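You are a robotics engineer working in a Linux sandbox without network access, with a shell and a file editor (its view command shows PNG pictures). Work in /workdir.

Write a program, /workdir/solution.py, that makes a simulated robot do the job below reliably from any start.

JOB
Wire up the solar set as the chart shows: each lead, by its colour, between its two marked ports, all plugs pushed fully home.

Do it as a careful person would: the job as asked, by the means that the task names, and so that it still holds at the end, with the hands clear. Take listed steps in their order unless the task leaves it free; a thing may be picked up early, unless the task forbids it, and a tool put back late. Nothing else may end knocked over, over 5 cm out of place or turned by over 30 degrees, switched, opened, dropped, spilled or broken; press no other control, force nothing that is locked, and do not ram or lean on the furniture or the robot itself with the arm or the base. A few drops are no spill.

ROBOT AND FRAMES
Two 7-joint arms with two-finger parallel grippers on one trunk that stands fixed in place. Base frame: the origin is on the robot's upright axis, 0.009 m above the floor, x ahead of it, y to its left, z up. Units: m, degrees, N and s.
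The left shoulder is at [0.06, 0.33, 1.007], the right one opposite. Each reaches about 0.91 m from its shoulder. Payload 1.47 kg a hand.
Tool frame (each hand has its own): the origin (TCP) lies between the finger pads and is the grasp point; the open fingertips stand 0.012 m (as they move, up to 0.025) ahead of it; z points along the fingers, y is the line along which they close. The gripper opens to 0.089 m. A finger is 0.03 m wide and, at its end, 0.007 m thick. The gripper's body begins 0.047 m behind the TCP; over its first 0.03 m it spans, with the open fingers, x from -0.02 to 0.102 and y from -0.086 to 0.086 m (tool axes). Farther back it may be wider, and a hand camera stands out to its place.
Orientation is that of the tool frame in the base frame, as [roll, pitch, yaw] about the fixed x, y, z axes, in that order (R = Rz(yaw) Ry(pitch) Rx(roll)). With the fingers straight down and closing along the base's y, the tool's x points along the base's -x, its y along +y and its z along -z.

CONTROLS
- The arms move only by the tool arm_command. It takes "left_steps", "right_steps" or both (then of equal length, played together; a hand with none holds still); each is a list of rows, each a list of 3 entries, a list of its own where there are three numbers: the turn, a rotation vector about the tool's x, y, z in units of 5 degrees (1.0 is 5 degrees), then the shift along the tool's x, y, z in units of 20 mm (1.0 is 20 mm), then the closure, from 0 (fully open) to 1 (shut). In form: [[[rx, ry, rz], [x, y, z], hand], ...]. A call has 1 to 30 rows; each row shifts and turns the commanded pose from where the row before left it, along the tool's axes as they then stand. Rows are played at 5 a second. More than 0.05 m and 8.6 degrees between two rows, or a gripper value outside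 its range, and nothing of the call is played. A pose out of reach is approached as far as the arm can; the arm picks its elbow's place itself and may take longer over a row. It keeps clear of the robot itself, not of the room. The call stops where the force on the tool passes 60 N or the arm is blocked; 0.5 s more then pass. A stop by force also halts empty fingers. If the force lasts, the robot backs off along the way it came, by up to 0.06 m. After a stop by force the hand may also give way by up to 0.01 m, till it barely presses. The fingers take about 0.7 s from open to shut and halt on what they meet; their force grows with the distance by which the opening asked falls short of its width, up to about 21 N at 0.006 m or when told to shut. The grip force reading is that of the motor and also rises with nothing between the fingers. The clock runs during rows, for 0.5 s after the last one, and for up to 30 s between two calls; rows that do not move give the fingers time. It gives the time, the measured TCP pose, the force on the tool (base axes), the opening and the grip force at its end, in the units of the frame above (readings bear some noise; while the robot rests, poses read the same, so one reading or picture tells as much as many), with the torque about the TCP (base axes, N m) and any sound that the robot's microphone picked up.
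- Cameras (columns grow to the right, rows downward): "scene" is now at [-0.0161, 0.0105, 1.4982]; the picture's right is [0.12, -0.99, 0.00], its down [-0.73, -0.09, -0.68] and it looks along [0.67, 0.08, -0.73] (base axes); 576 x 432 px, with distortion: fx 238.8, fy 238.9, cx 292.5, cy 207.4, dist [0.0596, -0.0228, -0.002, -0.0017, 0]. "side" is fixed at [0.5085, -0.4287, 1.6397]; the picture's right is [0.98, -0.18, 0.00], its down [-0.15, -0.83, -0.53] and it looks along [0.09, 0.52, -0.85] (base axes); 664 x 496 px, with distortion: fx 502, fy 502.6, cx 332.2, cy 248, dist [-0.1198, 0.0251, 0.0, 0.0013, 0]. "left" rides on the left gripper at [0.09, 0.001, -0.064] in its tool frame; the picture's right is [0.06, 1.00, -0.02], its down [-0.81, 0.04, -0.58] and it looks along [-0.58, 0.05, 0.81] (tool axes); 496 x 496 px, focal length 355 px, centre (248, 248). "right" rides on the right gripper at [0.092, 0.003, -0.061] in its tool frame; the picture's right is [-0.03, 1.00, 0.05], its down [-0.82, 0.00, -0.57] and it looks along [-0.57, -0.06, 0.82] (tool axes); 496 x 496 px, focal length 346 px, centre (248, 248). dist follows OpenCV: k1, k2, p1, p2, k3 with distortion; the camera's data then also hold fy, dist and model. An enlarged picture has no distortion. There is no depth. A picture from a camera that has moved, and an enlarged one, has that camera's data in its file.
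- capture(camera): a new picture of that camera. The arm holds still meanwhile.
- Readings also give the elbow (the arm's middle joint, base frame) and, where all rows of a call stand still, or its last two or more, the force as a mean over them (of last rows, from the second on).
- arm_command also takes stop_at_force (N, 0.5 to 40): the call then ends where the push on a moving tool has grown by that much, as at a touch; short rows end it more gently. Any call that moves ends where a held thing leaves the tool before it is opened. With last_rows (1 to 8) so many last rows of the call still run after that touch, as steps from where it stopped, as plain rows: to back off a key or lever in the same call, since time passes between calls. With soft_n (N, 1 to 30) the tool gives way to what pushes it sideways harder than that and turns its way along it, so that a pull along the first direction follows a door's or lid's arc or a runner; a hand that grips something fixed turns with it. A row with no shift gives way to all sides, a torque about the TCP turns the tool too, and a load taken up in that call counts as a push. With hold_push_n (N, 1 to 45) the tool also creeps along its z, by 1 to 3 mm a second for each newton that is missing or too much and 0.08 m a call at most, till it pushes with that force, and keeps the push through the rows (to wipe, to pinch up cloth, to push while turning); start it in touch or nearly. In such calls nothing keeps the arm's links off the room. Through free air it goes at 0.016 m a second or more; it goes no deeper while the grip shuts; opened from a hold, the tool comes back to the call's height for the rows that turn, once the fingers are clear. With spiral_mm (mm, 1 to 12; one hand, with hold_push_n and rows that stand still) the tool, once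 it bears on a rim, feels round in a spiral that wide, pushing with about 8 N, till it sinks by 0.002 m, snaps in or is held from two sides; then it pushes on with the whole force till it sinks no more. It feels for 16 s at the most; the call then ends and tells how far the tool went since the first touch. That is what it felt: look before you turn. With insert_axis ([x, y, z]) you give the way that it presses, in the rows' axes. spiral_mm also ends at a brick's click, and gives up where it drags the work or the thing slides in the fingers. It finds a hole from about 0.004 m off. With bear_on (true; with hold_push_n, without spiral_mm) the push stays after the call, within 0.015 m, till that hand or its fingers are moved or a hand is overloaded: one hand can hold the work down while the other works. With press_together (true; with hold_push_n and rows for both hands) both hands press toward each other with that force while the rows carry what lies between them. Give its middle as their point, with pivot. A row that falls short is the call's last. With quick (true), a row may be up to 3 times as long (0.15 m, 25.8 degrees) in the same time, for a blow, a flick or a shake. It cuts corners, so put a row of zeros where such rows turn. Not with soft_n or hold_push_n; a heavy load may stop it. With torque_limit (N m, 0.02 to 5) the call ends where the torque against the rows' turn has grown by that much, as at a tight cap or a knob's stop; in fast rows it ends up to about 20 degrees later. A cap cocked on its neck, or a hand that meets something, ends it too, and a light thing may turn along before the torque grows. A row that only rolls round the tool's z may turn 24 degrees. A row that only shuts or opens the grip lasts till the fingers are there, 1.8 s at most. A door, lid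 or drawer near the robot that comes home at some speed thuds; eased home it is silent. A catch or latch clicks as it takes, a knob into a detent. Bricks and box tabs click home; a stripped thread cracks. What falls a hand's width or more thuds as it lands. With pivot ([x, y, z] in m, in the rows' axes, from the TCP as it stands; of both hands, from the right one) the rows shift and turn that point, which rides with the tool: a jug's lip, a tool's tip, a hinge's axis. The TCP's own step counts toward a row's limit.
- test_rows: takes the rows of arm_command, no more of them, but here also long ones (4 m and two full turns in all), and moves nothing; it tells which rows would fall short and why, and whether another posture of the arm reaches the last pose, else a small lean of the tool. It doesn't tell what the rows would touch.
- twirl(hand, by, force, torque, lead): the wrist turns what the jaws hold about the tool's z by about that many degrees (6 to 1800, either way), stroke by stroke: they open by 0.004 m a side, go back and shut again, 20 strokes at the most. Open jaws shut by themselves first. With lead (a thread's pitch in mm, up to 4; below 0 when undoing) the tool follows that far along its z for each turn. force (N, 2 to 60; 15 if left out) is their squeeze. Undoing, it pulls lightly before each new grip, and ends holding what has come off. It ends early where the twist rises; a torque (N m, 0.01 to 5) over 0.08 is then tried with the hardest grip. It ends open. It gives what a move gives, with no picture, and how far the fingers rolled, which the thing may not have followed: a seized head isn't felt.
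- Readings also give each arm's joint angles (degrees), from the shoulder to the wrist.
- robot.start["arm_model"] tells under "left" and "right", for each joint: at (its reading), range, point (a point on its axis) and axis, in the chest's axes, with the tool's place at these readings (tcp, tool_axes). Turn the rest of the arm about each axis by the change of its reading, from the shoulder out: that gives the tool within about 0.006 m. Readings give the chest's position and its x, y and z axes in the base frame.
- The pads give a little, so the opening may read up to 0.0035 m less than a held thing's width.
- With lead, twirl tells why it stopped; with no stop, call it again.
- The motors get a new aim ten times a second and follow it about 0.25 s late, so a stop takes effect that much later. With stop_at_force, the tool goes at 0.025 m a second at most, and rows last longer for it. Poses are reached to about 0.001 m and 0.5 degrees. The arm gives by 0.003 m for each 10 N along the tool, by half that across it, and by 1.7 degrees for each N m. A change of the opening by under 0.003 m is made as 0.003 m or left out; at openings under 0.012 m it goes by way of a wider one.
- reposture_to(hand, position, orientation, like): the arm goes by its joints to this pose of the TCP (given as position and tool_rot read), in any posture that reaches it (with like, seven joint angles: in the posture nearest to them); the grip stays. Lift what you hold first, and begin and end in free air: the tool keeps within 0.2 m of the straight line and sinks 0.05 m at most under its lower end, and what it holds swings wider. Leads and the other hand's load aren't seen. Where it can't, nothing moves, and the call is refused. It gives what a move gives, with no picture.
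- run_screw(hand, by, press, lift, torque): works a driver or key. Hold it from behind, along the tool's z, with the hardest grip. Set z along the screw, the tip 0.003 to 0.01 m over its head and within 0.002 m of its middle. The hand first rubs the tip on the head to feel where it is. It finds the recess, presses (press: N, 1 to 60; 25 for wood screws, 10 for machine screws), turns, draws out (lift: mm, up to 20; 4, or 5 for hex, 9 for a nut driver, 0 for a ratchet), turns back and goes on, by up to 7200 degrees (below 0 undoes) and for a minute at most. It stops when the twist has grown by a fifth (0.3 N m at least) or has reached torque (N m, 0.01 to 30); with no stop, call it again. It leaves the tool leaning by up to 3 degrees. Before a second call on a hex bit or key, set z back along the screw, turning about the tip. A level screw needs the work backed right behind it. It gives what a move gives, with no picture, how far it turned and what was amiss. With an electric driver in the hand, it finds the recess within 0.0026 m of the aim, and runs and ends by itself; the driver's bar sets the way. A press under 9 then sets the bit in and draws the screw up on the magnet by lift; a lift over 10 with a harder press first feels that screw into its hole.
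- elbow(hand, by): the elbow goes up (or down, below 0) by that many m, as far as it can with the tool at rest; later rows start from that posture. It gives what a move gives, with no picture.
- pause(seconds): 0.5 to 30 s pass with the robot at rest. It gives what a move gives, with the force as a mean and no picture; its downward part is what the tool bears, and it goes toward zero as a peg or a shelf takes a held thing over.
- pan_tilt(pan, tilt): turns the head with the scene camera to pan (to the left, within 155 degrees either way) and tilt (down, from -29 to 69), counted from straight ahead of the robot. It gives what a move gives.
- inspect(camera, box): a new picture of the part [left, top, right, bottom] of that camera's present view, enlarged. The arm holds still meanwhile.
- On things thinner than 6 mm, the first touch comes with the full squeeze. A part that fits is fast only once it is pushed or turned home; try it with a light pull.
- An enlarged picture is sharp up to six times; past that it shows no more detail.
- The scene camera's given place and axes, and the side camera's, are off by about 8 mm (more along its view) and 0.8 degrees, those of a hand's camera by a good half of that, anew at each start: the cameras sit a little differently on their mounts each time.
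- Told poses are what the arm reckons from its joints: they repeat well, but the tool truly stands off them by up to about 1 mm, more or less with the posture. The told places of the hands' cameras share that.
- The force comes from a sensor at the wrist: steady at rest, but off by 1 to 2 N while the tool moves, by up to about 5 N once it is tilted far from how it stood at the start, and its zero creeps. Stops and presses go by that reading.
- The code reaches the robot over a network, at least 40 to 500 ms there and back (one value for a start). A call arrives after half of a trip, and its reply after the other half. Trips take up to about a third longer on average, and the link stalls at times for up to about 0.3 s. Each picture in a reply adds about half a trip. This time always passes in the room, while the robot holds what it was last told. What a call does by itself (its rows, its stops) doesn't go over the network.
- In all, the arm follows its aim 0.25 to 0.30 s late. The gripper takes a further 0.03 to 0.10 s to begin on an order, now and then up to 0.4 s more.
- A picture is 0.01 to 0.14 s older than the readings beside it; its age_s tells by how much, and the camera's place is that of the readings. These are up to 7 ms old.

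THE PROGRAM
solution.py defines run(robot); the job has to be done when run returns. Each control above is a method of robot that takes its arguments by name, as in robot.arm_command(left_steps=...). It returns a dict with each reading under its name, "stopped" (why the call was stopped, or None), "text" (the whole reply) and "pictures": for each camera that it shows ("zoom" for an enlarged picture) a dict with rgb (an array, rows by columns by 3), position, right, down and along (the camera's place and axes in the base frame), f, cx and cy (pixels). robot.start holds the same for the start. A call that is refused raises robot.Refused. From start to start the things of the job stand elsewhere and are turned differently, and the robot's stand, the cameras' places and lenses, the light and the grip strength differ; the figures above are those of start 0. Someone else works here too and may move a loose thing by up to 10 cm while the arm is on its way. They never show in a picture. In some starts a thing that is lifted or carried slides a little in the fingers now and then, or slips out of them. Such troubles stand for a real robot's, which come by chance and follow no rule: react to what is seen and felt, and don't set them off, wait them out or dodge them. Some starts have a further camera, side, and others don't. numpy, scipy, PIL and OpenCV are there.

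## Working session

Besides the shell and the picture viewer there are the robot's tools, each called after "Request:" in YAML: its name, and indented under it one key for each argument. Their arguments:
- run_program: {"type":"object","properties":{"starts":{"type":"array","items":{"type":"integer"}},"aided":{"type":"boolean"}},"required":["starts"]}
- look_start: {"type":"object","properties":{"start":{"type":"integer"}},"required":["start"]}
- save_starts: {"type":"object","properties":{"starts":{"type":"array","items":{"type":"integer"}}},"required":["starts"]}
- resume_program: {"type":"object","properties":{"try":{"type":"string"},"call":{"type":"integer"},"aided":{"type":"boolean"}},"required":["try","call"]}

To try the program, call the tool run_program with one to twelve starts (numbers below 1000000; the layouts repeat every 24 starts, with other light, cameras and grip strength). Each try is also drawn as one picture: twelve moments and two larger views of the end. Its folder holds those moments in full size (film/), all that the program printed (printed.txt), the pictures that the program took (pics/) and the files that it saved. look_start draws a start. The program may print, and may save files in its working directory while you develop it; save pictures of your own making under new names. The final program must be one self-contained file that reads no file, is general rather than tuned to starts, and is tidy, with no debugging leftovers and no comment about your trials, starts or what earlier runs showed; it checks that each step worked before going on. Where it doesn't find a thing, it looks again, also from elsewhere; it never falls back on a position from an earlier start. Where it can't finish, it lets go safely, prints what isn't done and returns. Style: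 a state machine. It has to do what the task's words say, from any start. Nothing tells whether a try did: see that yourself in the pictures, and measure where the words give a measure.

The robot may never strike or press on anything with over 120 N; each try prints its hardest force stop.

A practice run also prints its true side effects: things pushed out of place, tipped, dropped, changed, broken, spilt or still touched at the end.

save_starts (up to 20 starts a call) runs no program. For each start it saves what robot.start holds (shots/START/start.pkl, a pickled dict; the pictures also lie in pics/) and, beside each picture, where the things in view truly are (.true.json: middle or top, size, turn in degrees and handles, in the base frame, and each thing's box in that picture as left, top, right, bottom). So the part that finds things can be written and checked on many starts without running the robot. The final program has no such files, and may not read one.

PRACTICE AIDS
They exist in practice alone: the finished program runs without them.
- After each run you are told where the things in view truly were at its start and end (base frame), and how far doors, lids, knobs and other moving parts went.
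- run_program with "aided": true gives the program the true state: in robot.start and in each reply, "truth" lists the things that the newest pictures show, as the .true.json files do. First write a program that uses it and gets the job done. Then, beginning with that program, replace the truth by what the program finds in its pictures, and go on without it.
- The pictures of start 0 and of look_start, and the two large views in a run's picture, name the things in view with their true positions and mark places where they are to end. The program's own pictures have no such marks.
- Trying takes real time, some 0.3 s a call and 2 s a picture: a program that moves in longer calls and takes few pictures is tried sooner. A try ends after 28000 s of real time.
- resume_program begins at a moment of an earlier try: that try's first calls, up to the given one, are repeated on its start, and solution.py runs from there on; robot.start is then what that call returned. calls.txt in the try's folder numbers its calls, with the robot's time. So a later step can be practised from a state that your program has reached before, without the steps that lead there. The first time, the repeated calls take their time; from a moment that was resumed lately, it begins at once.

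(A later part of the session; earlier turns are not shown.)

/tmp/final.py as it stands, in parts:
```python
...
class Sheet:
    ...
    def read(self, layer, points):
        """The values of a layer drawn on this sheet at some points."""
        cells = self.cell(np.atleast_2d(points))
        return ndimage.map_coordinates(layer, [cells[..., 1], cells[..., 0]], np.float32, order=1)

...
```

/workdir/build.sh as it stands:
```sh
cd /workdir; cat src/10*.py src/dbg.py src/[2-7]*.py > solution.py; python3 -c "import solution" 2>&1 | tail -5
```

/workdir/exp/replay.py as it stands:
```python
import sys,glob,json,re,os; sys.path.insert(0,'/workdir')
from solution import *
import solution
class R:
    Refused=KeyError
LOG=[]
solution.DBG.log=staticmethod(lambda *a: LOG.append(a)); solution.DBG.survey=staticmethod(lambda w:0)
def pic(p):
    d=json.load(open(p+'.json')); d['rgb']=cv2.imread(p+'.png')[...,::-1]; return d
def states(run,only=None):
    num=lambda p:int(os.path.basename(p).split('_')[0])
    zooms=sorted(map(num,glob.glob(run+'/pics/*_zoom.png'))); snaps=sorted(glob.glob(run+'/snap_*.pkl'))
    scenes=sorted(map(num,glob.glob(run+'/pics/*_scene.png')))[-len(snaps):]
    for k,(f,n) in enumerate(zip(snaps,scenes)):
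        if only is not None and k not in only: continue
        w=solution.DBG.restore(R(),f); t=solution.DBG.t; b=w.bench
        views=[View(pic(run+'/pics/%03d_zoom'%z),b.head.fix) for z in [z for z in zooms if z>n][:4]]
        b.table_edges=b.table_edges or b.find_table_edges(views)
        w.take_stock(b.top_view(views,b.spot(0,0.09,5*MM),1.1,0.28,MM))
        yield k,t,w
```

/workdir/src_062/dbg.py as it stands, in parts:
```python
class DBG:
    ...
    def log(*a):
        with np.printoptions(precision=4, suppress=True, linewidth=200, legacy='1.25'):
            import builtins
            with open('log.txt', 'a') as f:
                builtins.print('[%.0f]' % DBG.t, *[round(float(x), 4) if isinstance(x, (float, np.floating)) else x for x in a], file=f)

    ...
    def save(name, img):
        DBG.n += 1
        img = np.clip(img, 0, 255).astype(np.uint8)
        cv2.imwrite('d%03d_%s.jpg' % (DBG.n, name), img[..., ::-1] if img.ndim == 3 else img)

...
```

```bash
cd /workdir && python3 - <<'E'
from PIL import Image
import glob
fs=[f for n in (36,37,39,41,42,43,44,45,46,47,49,51,53,54,57,58) for f in glob.glob(f'runs/063_start161/d{n:03d}_*.jpg')]
W=500
ims=[Image.open(f) for f in fs]
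print([i.size for i in ims])
from PIL import ImageDraw
out=Image.new('RGB',(4*W,4*300))
for k,(f,i) in enumerate(zip(fs,ims)):
    i.thumbnail((W,300)); out.paste(i,((k%4)*W,(k//4)*300)); ImageDraw.Draw(out).text(((k%4)*W+3,(k//4)*300+3),f[-15:],fill='red')
out.save('/tmp/m.png')
E
grep -n "OUT" runs/063_start161/steps.txt | head; tail -8 runs/063_start161/steps.txt | cut -c1-900
```

```text
[(1101, 281), (1101, 281), (1101, 281), (1101, 281), (343, 343), (343, 343), (343, 343), (1101, 281), (343, 343), (1101, 281), (1101, 281), (1101, 281), (1101, 281), (343, 343), (1101, 281), (343, 343)]
11:[1129] PANOUT d: 6.4/-0N(0.0,0.0|-0,0) 6.1/2N(-0.2,0.2|0,-1) 6.0/7N(-0.3,0.3|-1,-2) 5.3/10N(-0.4,1.5|-0,-2) 3.0/12N(0.1,3.4|0,-5) 2.8/15N(0.1,3.6|0,-6) 2.7/20N(0.4,3.7|0,-7) 2.6/23N(0.2,3.7|0,-7)
12:[1141] PANOUT d: 2.6/11N(0.0,0.0|-0,-4) 2.7/13N(0.1,-0.2|-0,-2) 2.2/15N(0.0,-0.2|-0,-1) 1.9/18N(0.0,-0.4|0,-1) 1.9/23N(-0.1,-0.4|-1,-1) 1.8/27N(-0.1,-0.3|1,-1)
13:[1150] PANOUT d: 1.5/9N(0.0,0.0|0,-3) 1.4/14N(0.2,0.1|-0,-2) 1.4/18N(0.2,0.0|-0,-1) 1.4/22N(0.2,0.0|-0,-1) 1.2/25N(0.1,0.1|-0,-2)
14:[1160] PANOUT d: 1.5/12N(0.0,0.0|1,-3) 1.4/16N(-0.1,0.0|0,-4) 1.4/17N(-0.1,0.0|1,-2) 1.5/21N(0.0,-0.2|1,-2) 1.4/23N(0.0,-0.1|0,-2) 1.3/27N(0.0,-0.1|1,-1)
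15:[1199] PANOUT d: 3.0/11N(0.0,0.0|2,-3) 2.8/12N(-0.5,-0.3|1,-0) 2.6/16N(-0.6,-0.5|1,-1) 2.0/18N(-0.5,-0.4|2,0) 2.0/21N(-0.5,-0.4|2,0) 1.9/25N(-0.7,-0.5|1,0) 1.0/29N(-0.9,-0.5|1,0) -0.2/28N(-0.5,-0.5|2,2) -1.8/29N(-0.5,0.0|1,2) -4.8/28N(-1.1,0.7|1,2)
[786] BATFAN d: 7.3/1N(0.0,0.0|0,-0) 6.1/2N(0.1,-0.3|-0,-0) 5.1/4N(0.3,-0.3|-1,0) 3.6/5N(-0.1,0.0|-2,2) 1.9/4N(0.5,-0.1|-2,3) -0.0/6N(-0.5,-0.4|-3,2)* -0.1/10N(-0.3,-0.3|-4,2)*
[860] BATCHA d: 8.1/0N(0.0,0.0|0,0) 6.5/3N(0.1,-0.4|-0,-1) 4.9/5N(0.2,-0.4|-2,-0) 3.8/5N(0.1,-0.5|-2,0) 1.7/6N(0.3,-0.2|-2,1) 0.1/5N(0.2,0.0|-2,2)* 0.1/8N(0.2,-0.2|-2,3)*
[932] CONBAT d: 7.2/2N(0.0,0.0|-0,-0) 5.6/3N(-0.0,-0.2|0,-0) 4.2/5N(-0.1,0.4|0,0) 3.2/6N(0.3,0.3|1,0) 1.9/6N(0.1,-0.1|1,2) -0.2/6N(-0.0,0.1|1,1)* -0.7/11N(0.5,0.1|1,-0)*
[1129] PANOUT d: 6.4/-0N(0.0,0.0|-0,0) 6.1/2N(-0.2,0.2|0,-1) 6.0/7N(-0.3,0.3|-1,-2) 5.3/10N(-0.4,1.5|-0,-2) 3.0/12N(0.1,3.4|0,-5) 2.8/15N(0.1,3.6|0,-6) 2.7/20N(0.4,3.7|0,-7) 2.6/23N(0.2,3.7|0,-7)
[1141] PANOUT d: 2.6/11N(0.0,0.0|-0,-4) 2.7/13N(0.1,-0.2|-0,-2) 2.2/15N(0.0,-0.2|-0,-1) 1.9/18N(0.0,-0.4|0,-1) 1.9/23N(-0.1,-0.4|-1,-1) 1.8/27N(-0.1,-0.3|1,-1)
[1150] PANOUT d: 1.5/9N(0.0,0.0|0,-3) 1.4/14N(0.2,0.1|-0,-2) 1.4/18N(0.2,0.0|-0,-1) 1.4/22N(0.2,0.0|-0,-1) 1.2/25N(0.1,0.1|-0,-2)
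[1160] PANOUT d: 1.5/12N(0.0,0.0|1,-3) 1.4/16N(-0.1,0.0|0,-4) 1.4/17N(-0.1,0.0|1,-2) 1.5/21N(0.0,-0.2|1,-2) 1.4/23N(0.0,-0.1|0,-2) 1.3/27N(0.0,-0.1|1,-1)
[1199] PANOUT d: 3.0/11N(0.0,0.0|2,-3) 2.8/12N(-0.5,-0.3|1,-0) 2.6/16N(-0.6,-0.5|1,-1) 2.0/18N(-0.5,-0.4|2,0) 2.0/21N(-0.5,-0.4|2,0) 1.9/25N(-0.7,-0.5|1,0) 1.0/29N(-0.9,-0.5|1,0) -0.2/28N(-0.5,-0.5|2,2) -1.8/29N(-0.5,0.0|1,2) -4.8/28N(-1.1,0.7|1,2)
```

View /tmp/m.png

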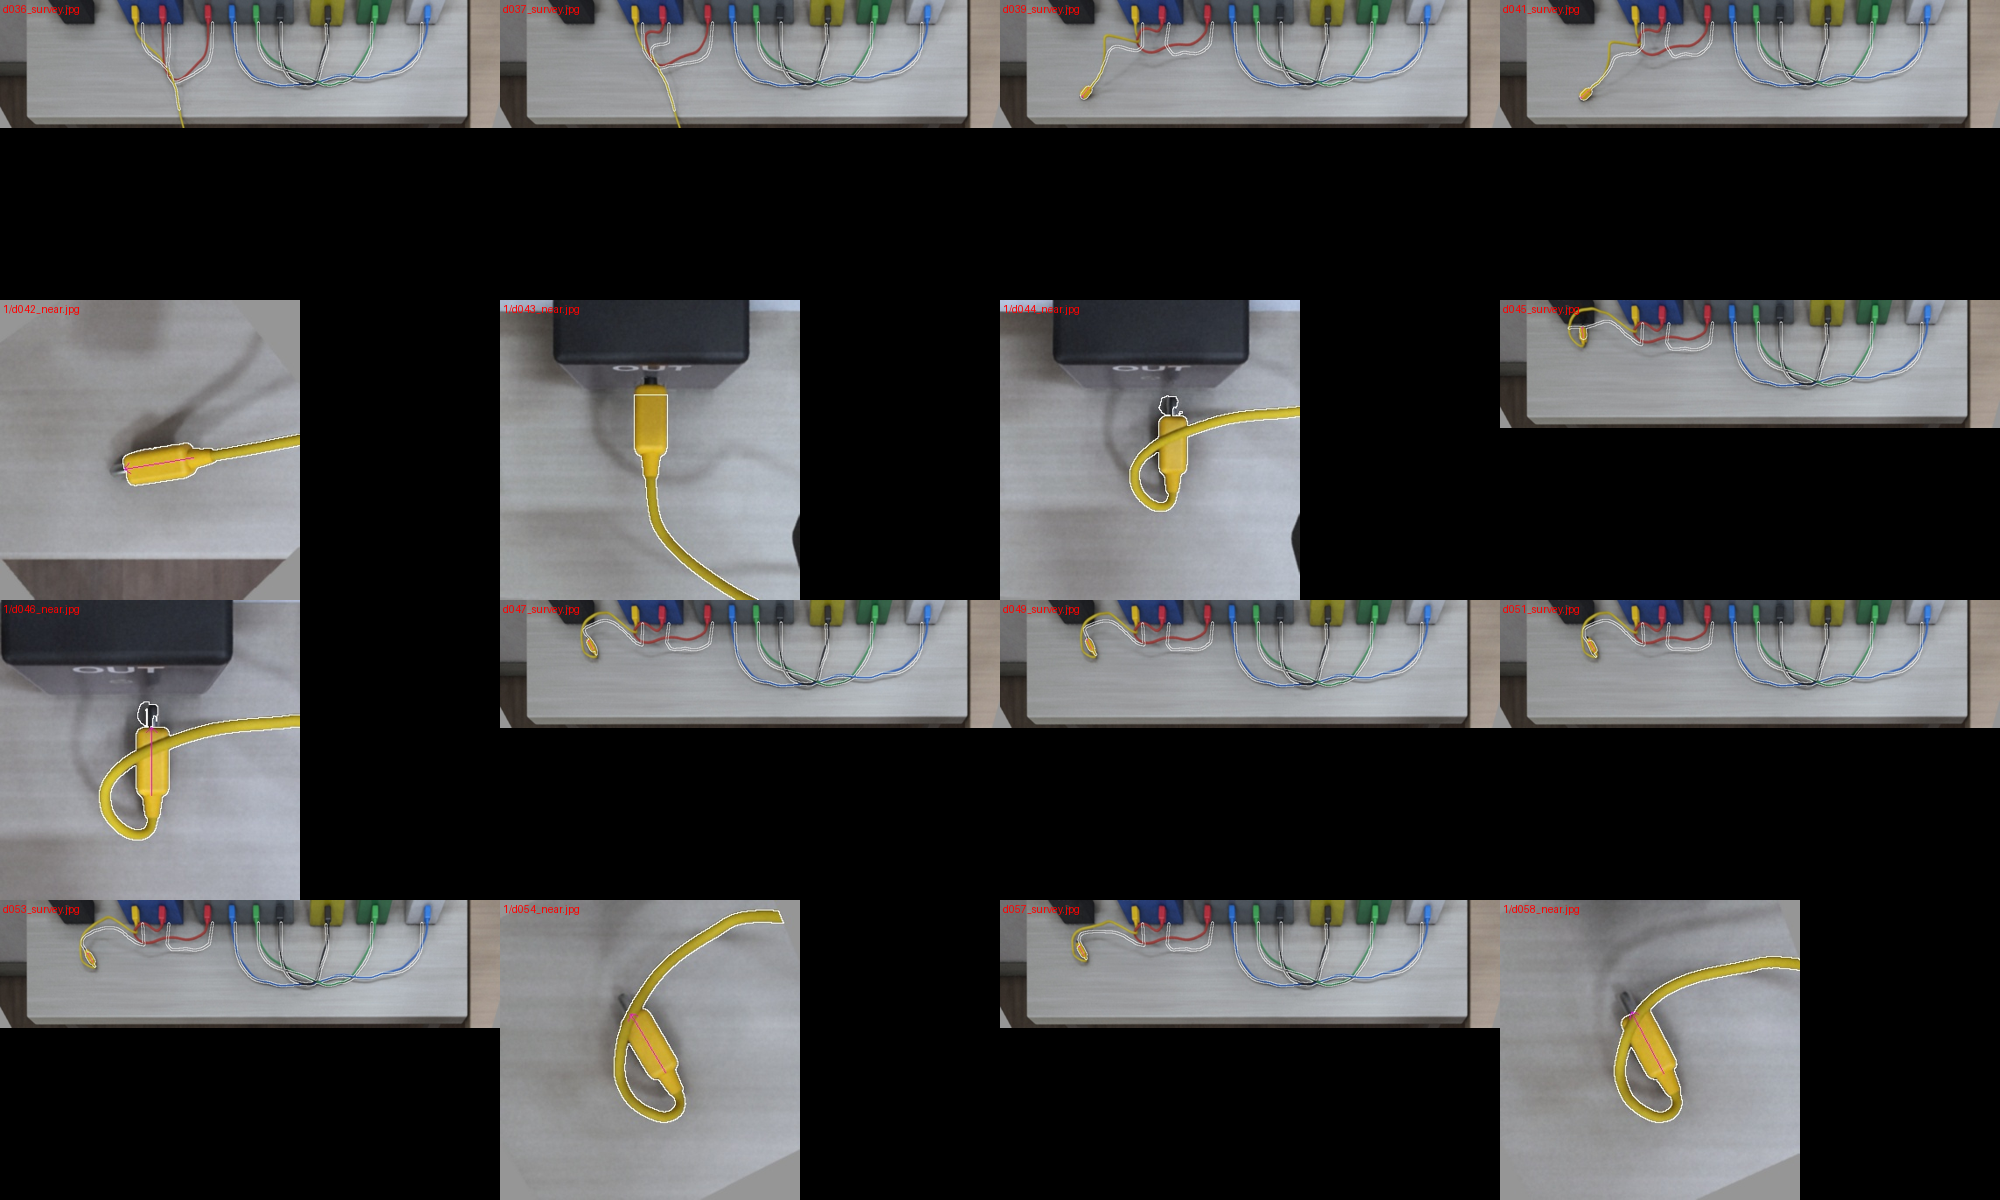

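```bash
cd /workdir && python3 - <<'E'
from PIL import Image, ImageDraw
import glob,re
L=open('runs/063_start160/log.txt').read().split('\n')
fs=sorted(glob.glob('runs/063_start160/d*_survey.jpg'))
print(len(fs))
fs=fs[8::2][:24]
out=Image.new('RGB',(3*660,8*170))
for k,f in enumerate(fs):
    i=Image.open(f); i.thumbnail((660,300)); out.paste(i,((k%3)*660,(k//3)*170)); ImageDraw.Draw(out).text(((k%3)*660+3,(k//3)*170+150),f[-15:],fill='red')
out.save('/tmp/m.png')
E
grep "RADIO" runs/063_start160/log.txt | grep gap; tail -3 runs/063_start160/log.txt | cut -c1-300
```

```text
58
[342] gap WEATHER RADIO POWER True 142.0 0.5121 True
[376] gap WEATHER RADIO POWER True 142.0 0.5924 False
[2065] gap WEATHER RADIO POWER True 139.0 0.4638 False
[2108] choose []
[2108] >> finish 
[2108] END [2, 11, 1, 1, 1, 5, 4, 2, 1, 1] [1, 1, 1, 1, 1, 1, 1, 1, 1, 1] 104.5895
```

View /tmp/m.png

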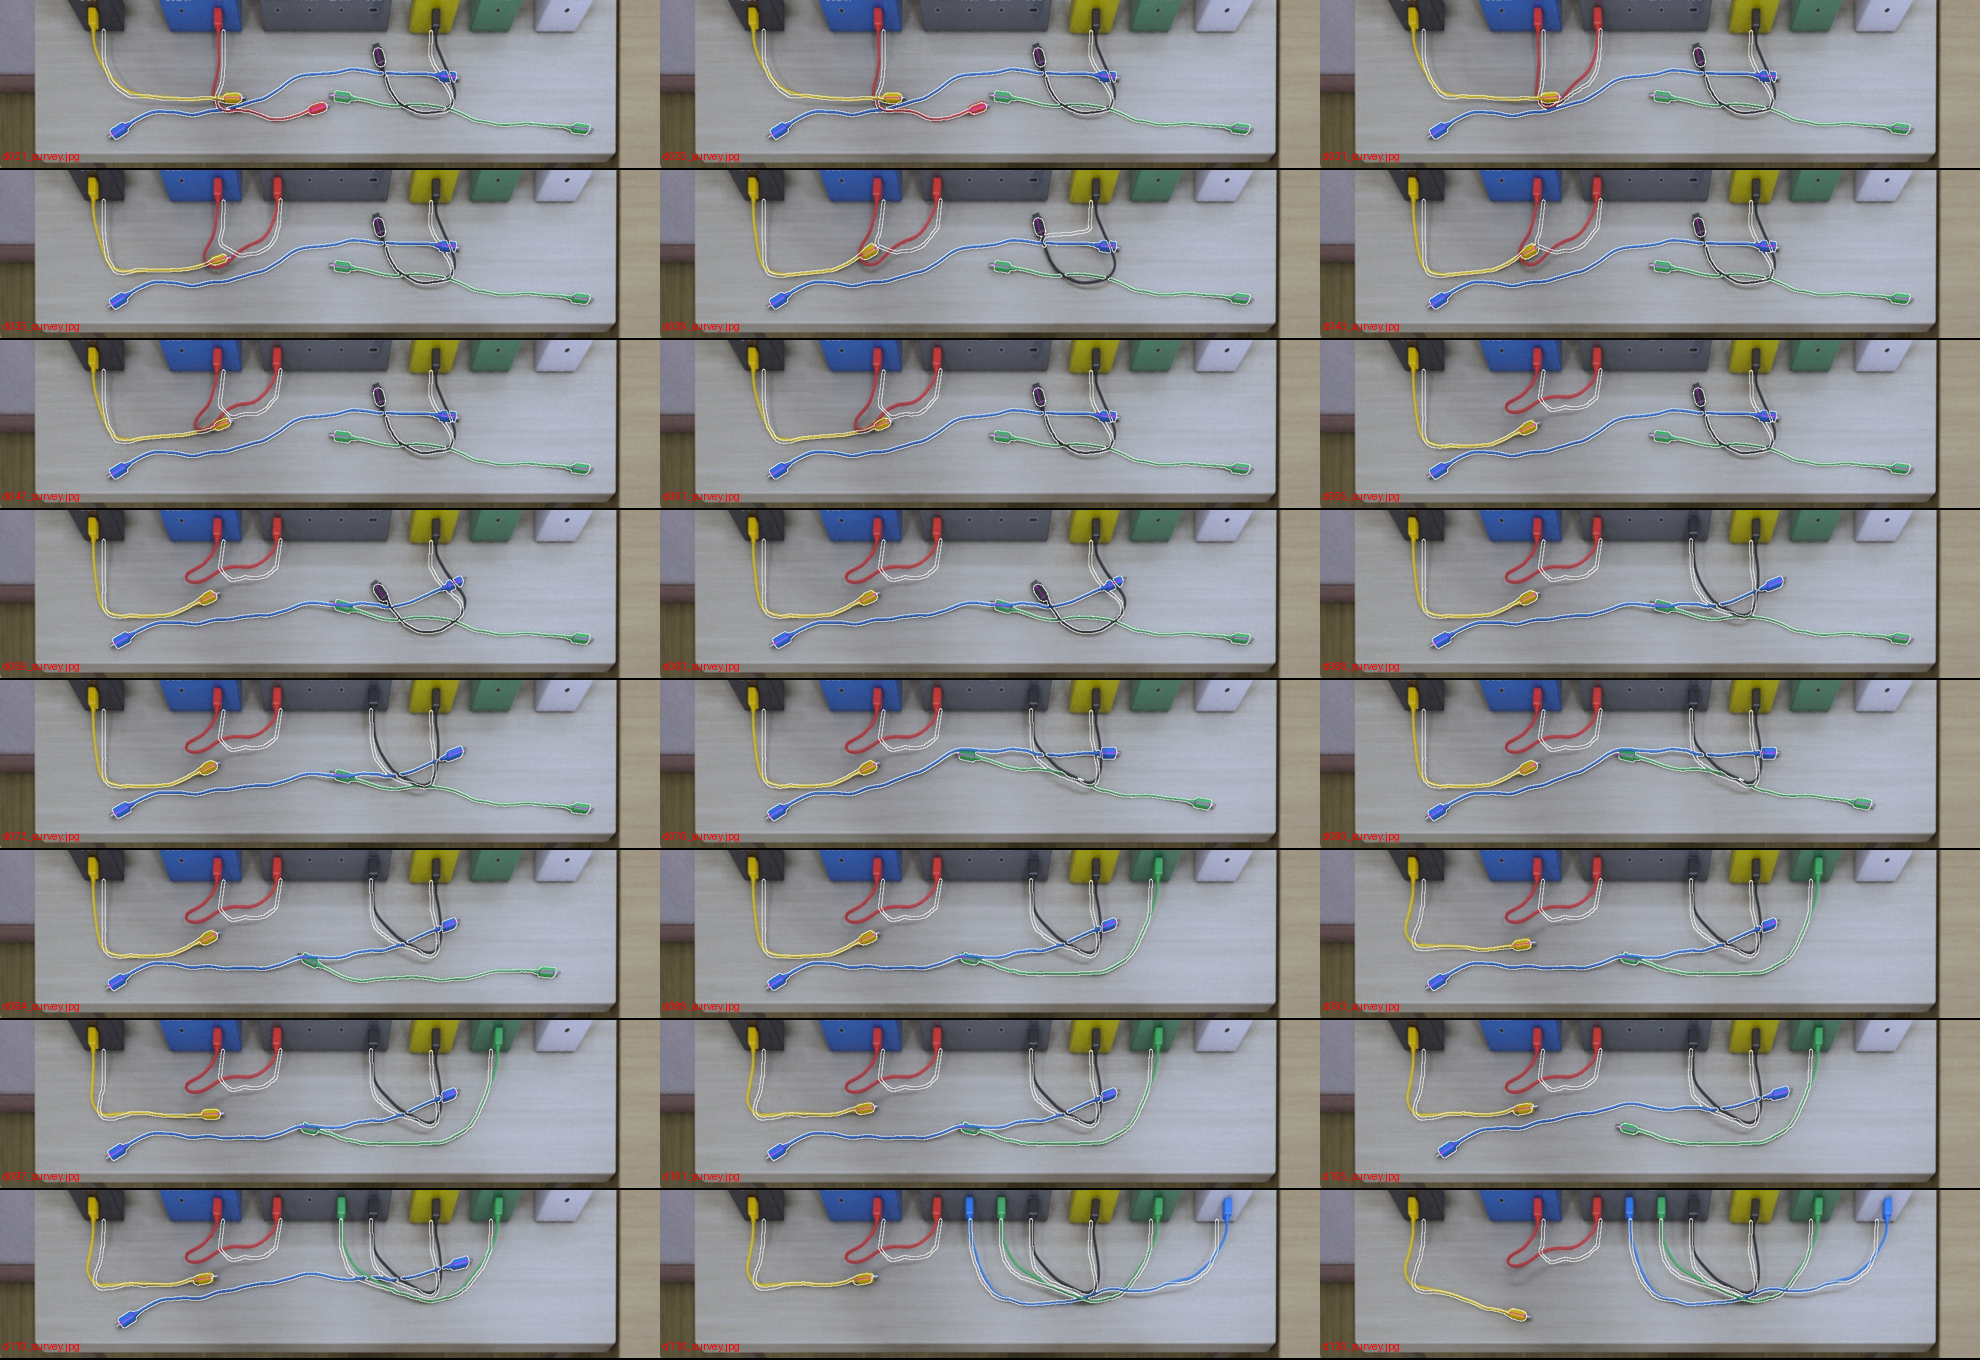

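```bash
cd /workdir && cat src/60_grips.py
```

```text
# ---------------------------------------------------------------- planning grips

SHOULDER_LEAD = 24.5 * MM   # of a held plug's body ahead of the heel, so that the toe stays off the face
HEEL_GAP = 0.5 * MM         # between the heel and the table while the fingers shut
DRAW_BACK = 0.035           # by which a plug is drawn out from under, or off, another lead
SPARE_LENGTH = 0.2          # by which a lead is longer than the way between its ports
BRINK = 8 * MM              # from the table's front edge, within which a lead is about to slide off
CROWDED = 25                # square mm of other leads under the fingers that rule out a grip


@dataclass(eq=False)
class Grip:
    arm: Arm
    position: np.ndarray    # of the TCP with the fingers on the table
    axes: np.ndarray
    opening: float
    cost: float = 0.0
    crowd: float = 0.0      # square mm of other leads under the fingers
    crossed: bool = False   # another lead passes over or under the plug's front
    raised: bool = False    # the fingers are to shut above the cords that lie beside a plug


def socket_pose(bench, port, out=0.0, up=0.0):
    """About where the hand stands with a plug's body that far out from its port and over it."""
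    axes = tool_axes(bench.heading, TILT)
    return port.point - ahead(bench.heading) * (SHOULDER_LEAD + out) + UP * (up - 5 * MM) - axes @ HEEL, axes


def plug_pose(bench, plug, skew=0.0):
    """The hand's pose to take a plug from behind; the pads turn a plug that lies askew to them."""
    axes = tool_axes(plug.heading + skew, TILT)
    heel = plug.point(plug.length / 2 - SHOULDER_LEAD) + leftward(plug.heading) * -4 * MM * np.radians(skew)
    return at_height(heel, bench.table) - axes @ HEEL, axes


def plug_grip(bench, view, arm, plug, port):
    """The best grip with which this arm can take a plug straight to its port, or None."""
    others, width = other_colours(plug.colour), PLUG_SIZES[port.kind][0]
    if plug.colour == 'black':
        width = float(np.clip(plug.width, width, 17 * MM))
    area = functools.partial(view.area, point=plug.middle, heading=plug.heading, alongs=range(-20, -3))
    crossed = area(others, alongs=range(-3, 30), lefts=range(-11, 12)) > 8
    draws = [np.zeros(3), -ahead(plug.heading) * DRAW_BACK][:1 + crossed]
    if min(bench.table_margin(plug.point(-0.01) + draw) for draw in draws) < 2 * MM:
        return None
    beside = int((width + view.smear(plug.middle, leftward(plug.heading), 12 * MM)) / 2 / MM) + 3
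    grips = []
    for skew, play in itertools.product((0, 10, -10, 20, -20), (11 * MM, 6.5 * MM)):
        position, axes = plug_pose(bench, plug, skew)
        opening = width + play + 0.25 * MM * abs(skew)
        poses = [(position + draw, axes) for draw in draws]
        comfort = min(arm.kinematics.comfort(*pose) for pose in poses + [socket_pose(bench, port, -0.015)])
        if comfort > 0 and min(bench.clearance(*pose, opening) for pose in poses) > 3 * MM:
            half = int(opening / 2 / MM) + 8
            crowd = area(others, lefts=range(-half, half + 1)) + sum(
                area([plug.colour], lefts=side) for side in (range(beside, half), range(1 - half, 1 - beside)))
            wedging = abs(skew) / (5 if port.kind == 'usb_a' else 15)
            cost = wedging + (play < 10 * MM) * 0.5 + min(crowd / 20, 3) + crossed + max(0.08 - comfort, 0) * 25
            grips.append(Grip(arm, position, axes, opening, cost, crowd, crossed))
    return min(grips, key=lambda grip: grip.cost, default=None)


def drag_grip(bench, view, arms, colour, point, heading, thickness):
    """The best grip on a lead where it passes a point in this heading, or None.

    Close to the devices the hand only fits in askew; the heels then turn the lead as they shut."""
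    if bench.table_margin(point) < 5 * MM:
        return None
    leans, on_plug = [(20, 0), (0, 0), (40, 0), (40, 20), (55, 20)], thickness > 2 * CORD_WIDTH
    if not on_plug:
        leans += [(45, 35), (45, 45), (55, 45), (55, 55)]
    grips = []
    for turn, side, (tilt, skew) in itertools.product((0, 180), (1, -1), leans):
        way, opening = heading + turn + side * skew, thickness + (13 + skew / 8) * MM
        axes = tool_axes(way, tilt)
        position = at_height(point - axes @ (HEEL if tilt else (HEEL + TOE) / 2), bench.table - (axes @ HEEL)[2])
        if (side < 0 and skew == 0) or bench.clearance(position, axes, opening) < 3 * MM:
            continue
        half = int(opening / 2 / MM) + 9
        under = range(-17, 18, 2) if tilt == 0 else range(-6, 24, 2) if tilt == 20 else range(-10, 14, 2)
        crowd = view.area(other_colours(colour), point, way, under, range(-half, half + 1))
        raised = on_plug and crowd > 10
        unease = min(crowd / 60, 2) + 0.5 + tilt / 30 if raised else min(crowd / 20, 6) + abs(tilt - 20) / 60
        for arm in arms:
            comfort = arm.kinematics.comfort(position, axes)
            awkward = abs(wrap(way - heading_of(point - arm.kinematics.shoulder)))
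            cost = unease + (skew / 45) ** 2 + max(0.08 - comfort, 0) * 25 + max(awkward - 90, 0) / 60
            if comfort > 0.01:
                grips.append(Grip(arm, position, axes, opening, cost, crowd, raised=raised))
    return min(grips, key=lambda grip: grip.cost, default=None)


def cord_grip(bench, view, colour, cord, index):
    """The best grip of either arm on a cord at one of its points, or None."""
    heading = heading_of(cord[index - 2] - cord[index + 2])
    return drag_grip(bench, view, bench.arms, colour, cord[index], heading, CORD_WIDTH)


def trailed(line, shift):
    """Where the points of a limp cord end up when its last point is drawn along a shift."""
    line = line.copy()
    lengths = np.linalg.norm(np.diff(line, axis=0), axis=1)
    for _ in range(8):
        line[-1] += shift / 8
        for i in range(len(line) - 2, -1, -1):
            line[i] = line[i + 1] + unit(line[i] - line[i + 1]) * lengths[i]
    return line


def hindrance(line, plugs):
    """How much a cord along this line is in the way of the fingers that are to take these plugs."""
    cost = 0.0
    for plug in plugs:
        gaps = np.linalg.norm((line[:, None] - plug.point(np.array([0.005, -0.015, -0.04])))[..., :2], axis=-1).min(0)
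        cost += np.max(np.clip(2 - gaps / 0.017, 0, 1) * (1, 1, 0.5))
    return float(cost)


def resting_cost(bench, view, plug, port):
    """How badly a place suits a plug that is to be taken from there to its port."""
    pose, socket = plug_pose(bench, plug), socket_pose(bench, port)
    comfort = max(min(arm.kinematics.comfort(*pose), arm.kinematics.comfort(*socket) * 10) for arm in bench.arms)
    crowd = view.area(other_colours(plug.colour), plug.middle, plug.heading, range(-28, 33, 3), range(-24, 25, 3))
    return (max(0.018 - bench.clearance(*pose, 0.025), 0) * 150 + max(0.04 - comfort, 0) * 100
            + max(0.045 - bench.table_margin(plug.middle), 0) * 150 + crowd / 70
            + 5 * view.parted(plug.middle, port.point))


def end_plug(colour, line):
    """The plug with which a lead along this line begins."""
    return Plug(colour, line[0] + unit(line[1] - line[0]) * BODY_LENGTH / 2, heading_of(line[0] - line[1]))


def following(line):
    """The share of a sideways move of a cord's first point that each of its points makes."""
    return np.clip(1 - np.arange(len(line)) * CORD_STEP / 0.25, 0, 1)[:, None]


def shoved(line, shift):
    """Where a springy cord ends up when its first point is shifted: it bends sideways, but passes a push on."""
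    along = unit(line[min(40, len(line) - 1)] - line[0])
    push = along * max(shift @ along, 0)
    return line + push + following(line) * (shift - push)


def on_brink(bench, plug, cord):
    """Whether a plug, or the beginning of its cord as far as that is seen, is about to slide off the table."""
    return bench.front_margin(np.vstack([plug.middle, cord[:1]])).min() < BRINK


def nears_edge(bench, line, moved):
    """Whether a move takes a cord to the table's edge, or the plug at its end close to it."""
    margin = np.where(np.arange(len(line)) < len(line) - 8, 0.006, 0.025)
    return np.any(bench.table_margin(moved) < np.minimum(bench.table_margin(line) - 2 * MM, margin))


def best_drag(bench, view, port, tail, rest, tether, others, chance):
    """Cost, shift and turn for the hand that holds the last point of a lead's tail, to bring its plug into the open.

    `rest` is the lead beyond the hold, `tether` the place where that is fast, if it is."""
    hold = tail[-1]
    links = tail[np.unique(np.linspace(0, len(tail) - 1, max(len(tail) // 6, 2)).astype(int))]
    to_port = wrap(bench.heading - heading_of(links[0] - links[1]))
    hindrance_now = hindrance(np.vstack([tail, rest]), others)
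    best = (np.inf, np.zeros(3), 0.0)
    for left, out in itertools.product(np.arange(-0.12, 0.121, 0.03), np.arange(0.055, 0.176, 0.02)):
        goal = at_height(bench.spot(bench.left_of(hold) + left, out), hold[2])
        shift = goal - hold
        if bench.table_margin(goal) < 0.02 or not 0.02 < np.linalg.norm(shift) < 0.135:
            continue
        if tether is not None and level_distance(goal, tether) > max(0.85 * len(rest) * CORD_STEP,
                                                                     level_distance(hold, tether)):
            continue
        limp, beyond = trailed(links, shift), shoved(rest, shift)
        slack = level_distance(beyond[-1], rest[-1])
        if tether is not None:      # the slack has nowhere to go but outward
            share = np.linspace(0, 1, len(rest))[:, None]
            beyond += (rest[-1] - beyond[-1]) * share - ahead(bench.heading) * 0.6 * slack * np.sin(np.pi * share)
        brushed = view.sheet.read(view.hanging, np.linspace(hold, goal, 12)).mean()
        hugging = np.clip((0.045 - bench.out_of(limp)) / 0.03, 0, 1).sum()
        base = (np.linalg.norm(shift) * (6 + 50 * brushed) + 8 * slack + 0.7 * hugging + 8 * view.parted(hold, goal)
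                + 1.5 * (hindrance(np.vstack([limp, beyond]), others) - hindrance_now) + chance())
        for turn in (0.0, float(np.clip(to_port, -35, 35))):
            stiff = goal + Rotation.from_euler('z', turn, degrees=True).apply(links - hold)
            swung = beyond + np.radians(turn) * np.cross(UP, beyond - goal) * following(rest)
            if (nears_edge(bench, rest, beyond) or nears_edge(bench, rest, swung)
                    or nears_edge(bench, tail[::-1], shoved(tail[::-1], shift))):
                continue
            cost = base + abs(turn) / 200
            for line in (stiff if len(tail) < 40 else limp, limp if len(tail) > 12 else links + shift):
                plug = end_plug(port.colour, line)
                cost += resting_cost(bench, view, plug, port) / 2 + level_distance(plug.middle, port.point)
            best = min(best, (cost, shift, turn), key=lambda option: option[0])
    return best


def best_clearing(bench, line, index, plug, others, chance):
    """Cost, shift and turn for the hand that holds a lead at one of its points, to take it off another's plug."""
    bulge = np.exp(-0.5 * ((np.arange(len(line)) - index) * CORD_STEP / 0.06) ** 2)[:, None]
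    across = heading_of(line[index + 2] - line[index - 2]) + 90
    best = (np.inf, np.zeros(3), 0.0)
    for turn, length in itertools.product((-30, 0, 30, 150, 180, 210), (0.035, 0.05)):
        shift = ahead(across + turn) * length
        moved = line + bulge * shift
        if bench.out_of(moved[index]) > 0.05 and not nears_edge(bench, line, moved):
            stretch = np.linalg.norm(np.diff(moved, axis=0), axis=1).sum() - (len(line) - 1) * CORD_STEP
            cost = 1.5 * hindrance(moved, [plug]) + hindrance(moved, others) - hindrance(line, others)
            best = min(best, (cost + 30 * max(stretch, 0) + chance(), shift, 0.0), key=lambda option: option[0])
    return best


def hauling_way(bench, view, arm, port, tether, cord):
    """Cost and poses for the open fingers to draw a cord that hangs from the table along its top, past the port."""
    side = np.sign(bench.left_of(port.point) - bench.left_of(tether))
    far = np.clip(bench.left_of(port.point) + side * SPARE_LENGTH, *np.add(bench.table_edges[:2], (0.04, -0.04)))
    options = []
    for hold in cord[(bench.table_margin(cord) > 0.02) & (bench.out_of(cord) > 0.08)][::2]:
        out = bench.out_of(hold)
        for last_out in (out, (out + 0.09) / 2, 0.09):
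            corners = [at_height(hold, bench.table), bench.spot(far - side * 0.14, out), bench.spot(far, last_out)]
            heels = np.vstack([np.linspace(a, b, 5) for a, b in zip(corners, corners[1:])])
            swept = view.sheet.stroke(heels + ahead(bench.heading) * 5 * MM, 0.03)
            cost = sum((swept * view.layers[colour]).sum() for colour in other_colours(port.colour)) / 200
            options.append((cost + 4 * (out + last_out), heels))
    cost, heels = min(options, key=lambda option: option[0], default=(np.inf, []))
    poses, shoulder = [], arm.kinematics.shoulder
    for heel in heels:
        axes = tool_axes(heading_of(heel - shoulder), np.interp(level_distance(heel, shoulder), (0.4, 0.85), (5, 50)))
        poses.append((heel - axes @ HEEL, axes))
        if arm.kinematics.comfort(*poses[-1]) < 0.01 or bench.clearance(*poses[-1], 0.05) < 5 * MM:
            return cost + 20 * level_distance(heel, heels[-1]), poses[:-1]
    return cost, poses
```

```bash
cd /workdir && grep -n "drag yellow\|crowd [0-9]*\.0$" runs/063_start160/log.txt | cut -c1-150 | tail -42; echo; grep -n "drag yellow\|^\[[0-9]*\] crowd" runs/063_start161/log.txt | cut -c1-150 | tail -22; cat multi.py; cat exp/re2.py
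```

```text
35:[179] drag yellow False False [0.3328 0.026  0.006 ] [0.3628 0.115  0.006 ] turn 0 skew -45 tilt 55 crowd 0
91:[389] crowd 87.0
108:[438] crowd 59.0
136:[523] crowd 121.0
144:[538] crowd 54.0
151:[552] drag yellow False False [0.2254 0.1215 0.006 ] [0.2854 0.1032 0.006 ] turn 0 skew -35 tilt 45 crowd 54
192:[708] crowd 49.0
199:[723] drag yellow False False [0.2448 0.1179 0.006 ] [0.3048 0.0984 0.006 ] turn 0 skew 0 tilt 20 crowd 0
209:[761] crowd 144.0
216:[775] drag yellow True True [0.1798 0.0999 0.006 ] [0.2098 0.0954 0.006 ] turn 0 skew 0 tilt 20 crowd 216
226:[810] crowd 110.0
234:[824] crowd 49.0
241:[837] drag yellow True True [0.2044 0.0894 0.006 ] [0.2344 0.0572 0.006 ] turn 0 skew 0 tilt 0 crowd 236
254:[875] drag yellow False False [0.2593 0.1103 0.006 ] [0.2893 0.0928 0.006 ] turn 0 skew 0 tilt 20 crowd 0
264:[913] crowd 48.0
272:[927] crowd 78.0
279:[940] drag yellow True True [0.1788 0.0898 0.006 ] [0.2088 0.094  0.006 ] turn 0 skew 0 tilt 0 crowd 166
290:[982] crowd 84.0
298:[994] crowd 48.0
315:[1042] crowd 79.0
323:[1056] crowd 57.0
359:[1164] crowd 82.0
368:[1184] crowd 80.0
397:[1275] crowd 78.0
405:[1290] crowd 73.0
422:[1339] crowd 79.0
450:[1422] crowd 79.0
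457:[1436] drag yellow False False [0.3282 0.1274 0.006 ] [0.3582 0.0946 0.006 ] turn 0 skew 0 tilt 20 crowd 0
467:[1476] crowd 111.0
474:[1489] drag yellow False False [0.2879 0.1138 0.006 ] [0.2579 0.1131 0.006 ] turn 0 skew 0 tilt 20 crowd 0
484:[1526] crowd 86.0
491:[1539] drag yellow False False [0.3194 0.109  0.006 ] [0.2894 0.0994 0.006 ] turn 0 skew 0 tilt 20 crowd 0
501:[1576] crowd 144.0
509:[1590] crowd 76.0
526:[1641] crowd 153.0
592:[1851] crowd 151.0
599:[1864] drag yellow False False [0.2518 0.1055 0.006 ] [0.2818 0.1597 0.006 ] turn 0 skew 0 tilt 20 crowd 0

86:[417] crowd 77.0
249:[1001] drag yellow False False [0.1698 0.1695 0.006 ] [0.2898 0.1156 0.006 ] turn 35 skew 0 tilt 20 crowd 0
355:[1443] drag yellow True False [0.3452 0.0545 0.006 ] [0.3452 0.0757 0.006 ] turn 0 skew 0 tilt 40 crowd 0
365:[1480] crowd 27.0
372:[1494] drag yellow True False [0.3515 0.0773 0.006 ] [0.3815 0.0535 0.006 ] turn 0 skew 0 tilt 20 crowd 0
382:[1533] crowd 33.0
389:[1546] drag yellow True False [0.3694 0.0619 0.006 ] [0.3694 0.0929 0.006 ] turn 0 skew 0 tilt 20 crowd 0
399:[1584] crowd 77.0
406:[1597] drag yellow True False [0.359  0.0912 0.006 ] [0.389  0.0736 0.006 ] turn 0 skew 0 tilt 20 crowd 0
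420:[1642] crowd 57.0
431:[1660] drag yellow False False [0.3468 0.0457 0.0147] [0.2568 0.1294 0.0147] turn -35 skew 0 tilt 40 crowd 0
442:[1706] crowd 74.0
453:[1726] drag yellow True False [0.2713 0.1503 0.007 ] [0.3013 0.1333 0.007 ] turn 0 skew 0 tilt 20 crowd 0
463:[1766] crowd 61.0
474:[1785] drag yellow True False [0.3058 0.1317 0.007 ] [0.2458 0.1356 0.007 ] turn 0 skew 0 tilt 20 crowd 0
484:[1828] crowd 38.0
497:[1849] drag yellow False False [0.2485 0.1089 0.0073] [0.2185 0.1156 0.0073] turn 35 skew 0 tilt 20 crowd 0
507:[1898] drag yellow False False [0.2068 0.1068 0.006 ] [0.2368 0.09   0.006 ] turn 0 skew 0 tilt 20 crowd 0
517:[1930] drag yellow False False [0.218  0.1102 0.0073] [0.248  0.1045 0.0073] turn 0 skew 0 tilt 20 crowd 0
536:[1983] drag yellow True False [0.1902 0.1095 0.006 ] [0.1902 0.1314 0.006 ] turn -35 skew 0 tilt 20 crowd 0
547:[2033] crowd 72.0
554:[2048] drag yellow True False [0.1931 0.1242 0.006 ] [0.1631 0.1347 0.006 ] turn 0 skew 0 tilt 20 crowd 0
# usage: multi.py 'code' RUN:TIME ... : one solution that resumes any of these snapshots
import sys,glob,os
os.system('sh build.sh')
import solution
S={}
for a in sys.argv[2:]:
    r,t=a.split(':'); f=[f for f in sorted(glob.glob(f'/workdir/runs/{r}/snap_*.pkl')) if int(f[-8:-4])<=int(t)][-1]
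    solution.DBG.restore(None,f); t=solution.DBG.t; S[t]=f
    print(r,t,[l.strip() for l in open(f'runs/{r}/calls.txt') if abs(float(l.split()[1])-t)<0.35])
open('solution.py','a').write(f'''

def run(robot):
    S = {S!r}
    w = DBG.restore(robot, S[min(S, key=lambda t: abs(t - robot.start['t']))])
    w.bench.calibrations = {{a: itertools.count(1) for a in w.bench.arms}}
    w.find_ports = w.survey
    {sys.argv[1]}
    w.run()
''')
import sys; sys.path.insert(0,'/workdir/exp')
from replay import *
for a in sys.argv[1:]:
    run,ks=a.split(':')
    for k,t,w in states('/workdir/runs/'+run,[int(x) for x in ks.split(',')]):
        LOG.clear(); nxt=w.choose(); e=w.errand; b=w.bench
        c=sorted([l for l in LOG if l[0]=='choose'][0][1],key=lambda x:x[-1])[:6]
        print(run,k,int(t),nxt.__name__,' '.join('%s/%s/%s:%.1f'%(x[1][:3],x[2],x[3],x[4]) for x in c),'| red',[round(p.score,2) for p in w.loose['red']])
        if e and e.drag: print('     hold',b.in_row_measures(e.hold).round(3),'to',b.in_row_measures(e.hold+e.drag[0]).round(3),e.drag[1],'plugs',[b.in_row_measures(p.middle)[:2].round(3) for p in w.loose[e.port.colour]])
```

```bash
cd /workdir && diff -rq src src_062; grep -n "class Port" -A32 src/32_ports.py; grep -n "crowded" src/*.py
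```

```text
18:class Port:
19-    device: str
20-    label: str
21-    kind: str
22-    point: np.ndarray
23-    colour: str = ''
24-    filled: bool = False                            # a plug is in it
25-    snapped: bool = False                           # it has been heard to snap
26-    home: bool = False                              # and has been seen to be fully in
27-    attempts: int = 0
28-    missed_by: list = field(default_factory=list)   # the arm, for each time that a plug did not find it
29-    springy: bool = False                           # its plug has sprung out of fingers that eased their grip
30-    plug_length: float = 0.0                        # of the body of the plug that is in it
31-    plugged_by: Arm = None
32-    sighting: tuple = ()                            # view and pixel in which the head saw it
33-    as_seen_by: dict = field(default_factory=dict)  # its place as each arm has measured it
34-
35-    def __str__(self):
36-        return f'{self.device} {self.label}'
37-
38-    def place_for(self, arm):
39-        """Where an arm that has measured the port has to aim for it."""
40-        return arm.as_told(self.as_seen_by[arm])
41-
42-
43-def word_pattern(ink):
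44-    """A word's ink, cropped to its bounds and brought to one size, as a unit vector."""
45-    rows, cols = np.nonzero(ink > 0.45 * ink.max())
46-    if len(rows) < 12:
47-        return np.zeros(96 * 16)
48-    crop = ink[rows.min():rows.max() + 1, cols.min():cols.max() + 1].astype(np.float32)
49-    pattern = cv2.GaussianBlur(cv2.resize(crop, (96, 16), interpolation=cv2.INTER_AREA), (0, 0), 1.6, sigmaY=1.0)
50-    pattern -= pattern.mean()
src/70_machine.py:60:        self.crowded = set()     # ports whose plugs have had no room for the fingers since a lead was last moved
src/70_machine.py:224:            grip = failures < 2 and port not in self.crowded and plug_grip(self.bench, self.view, arm, plug, port)
src/70_machine.py:452:        self.crowded.clear()
src/70_machine.py:522:                self.crowded.add(errand.port)
src/70_machine.py:673:                self.crowded.clear()
```

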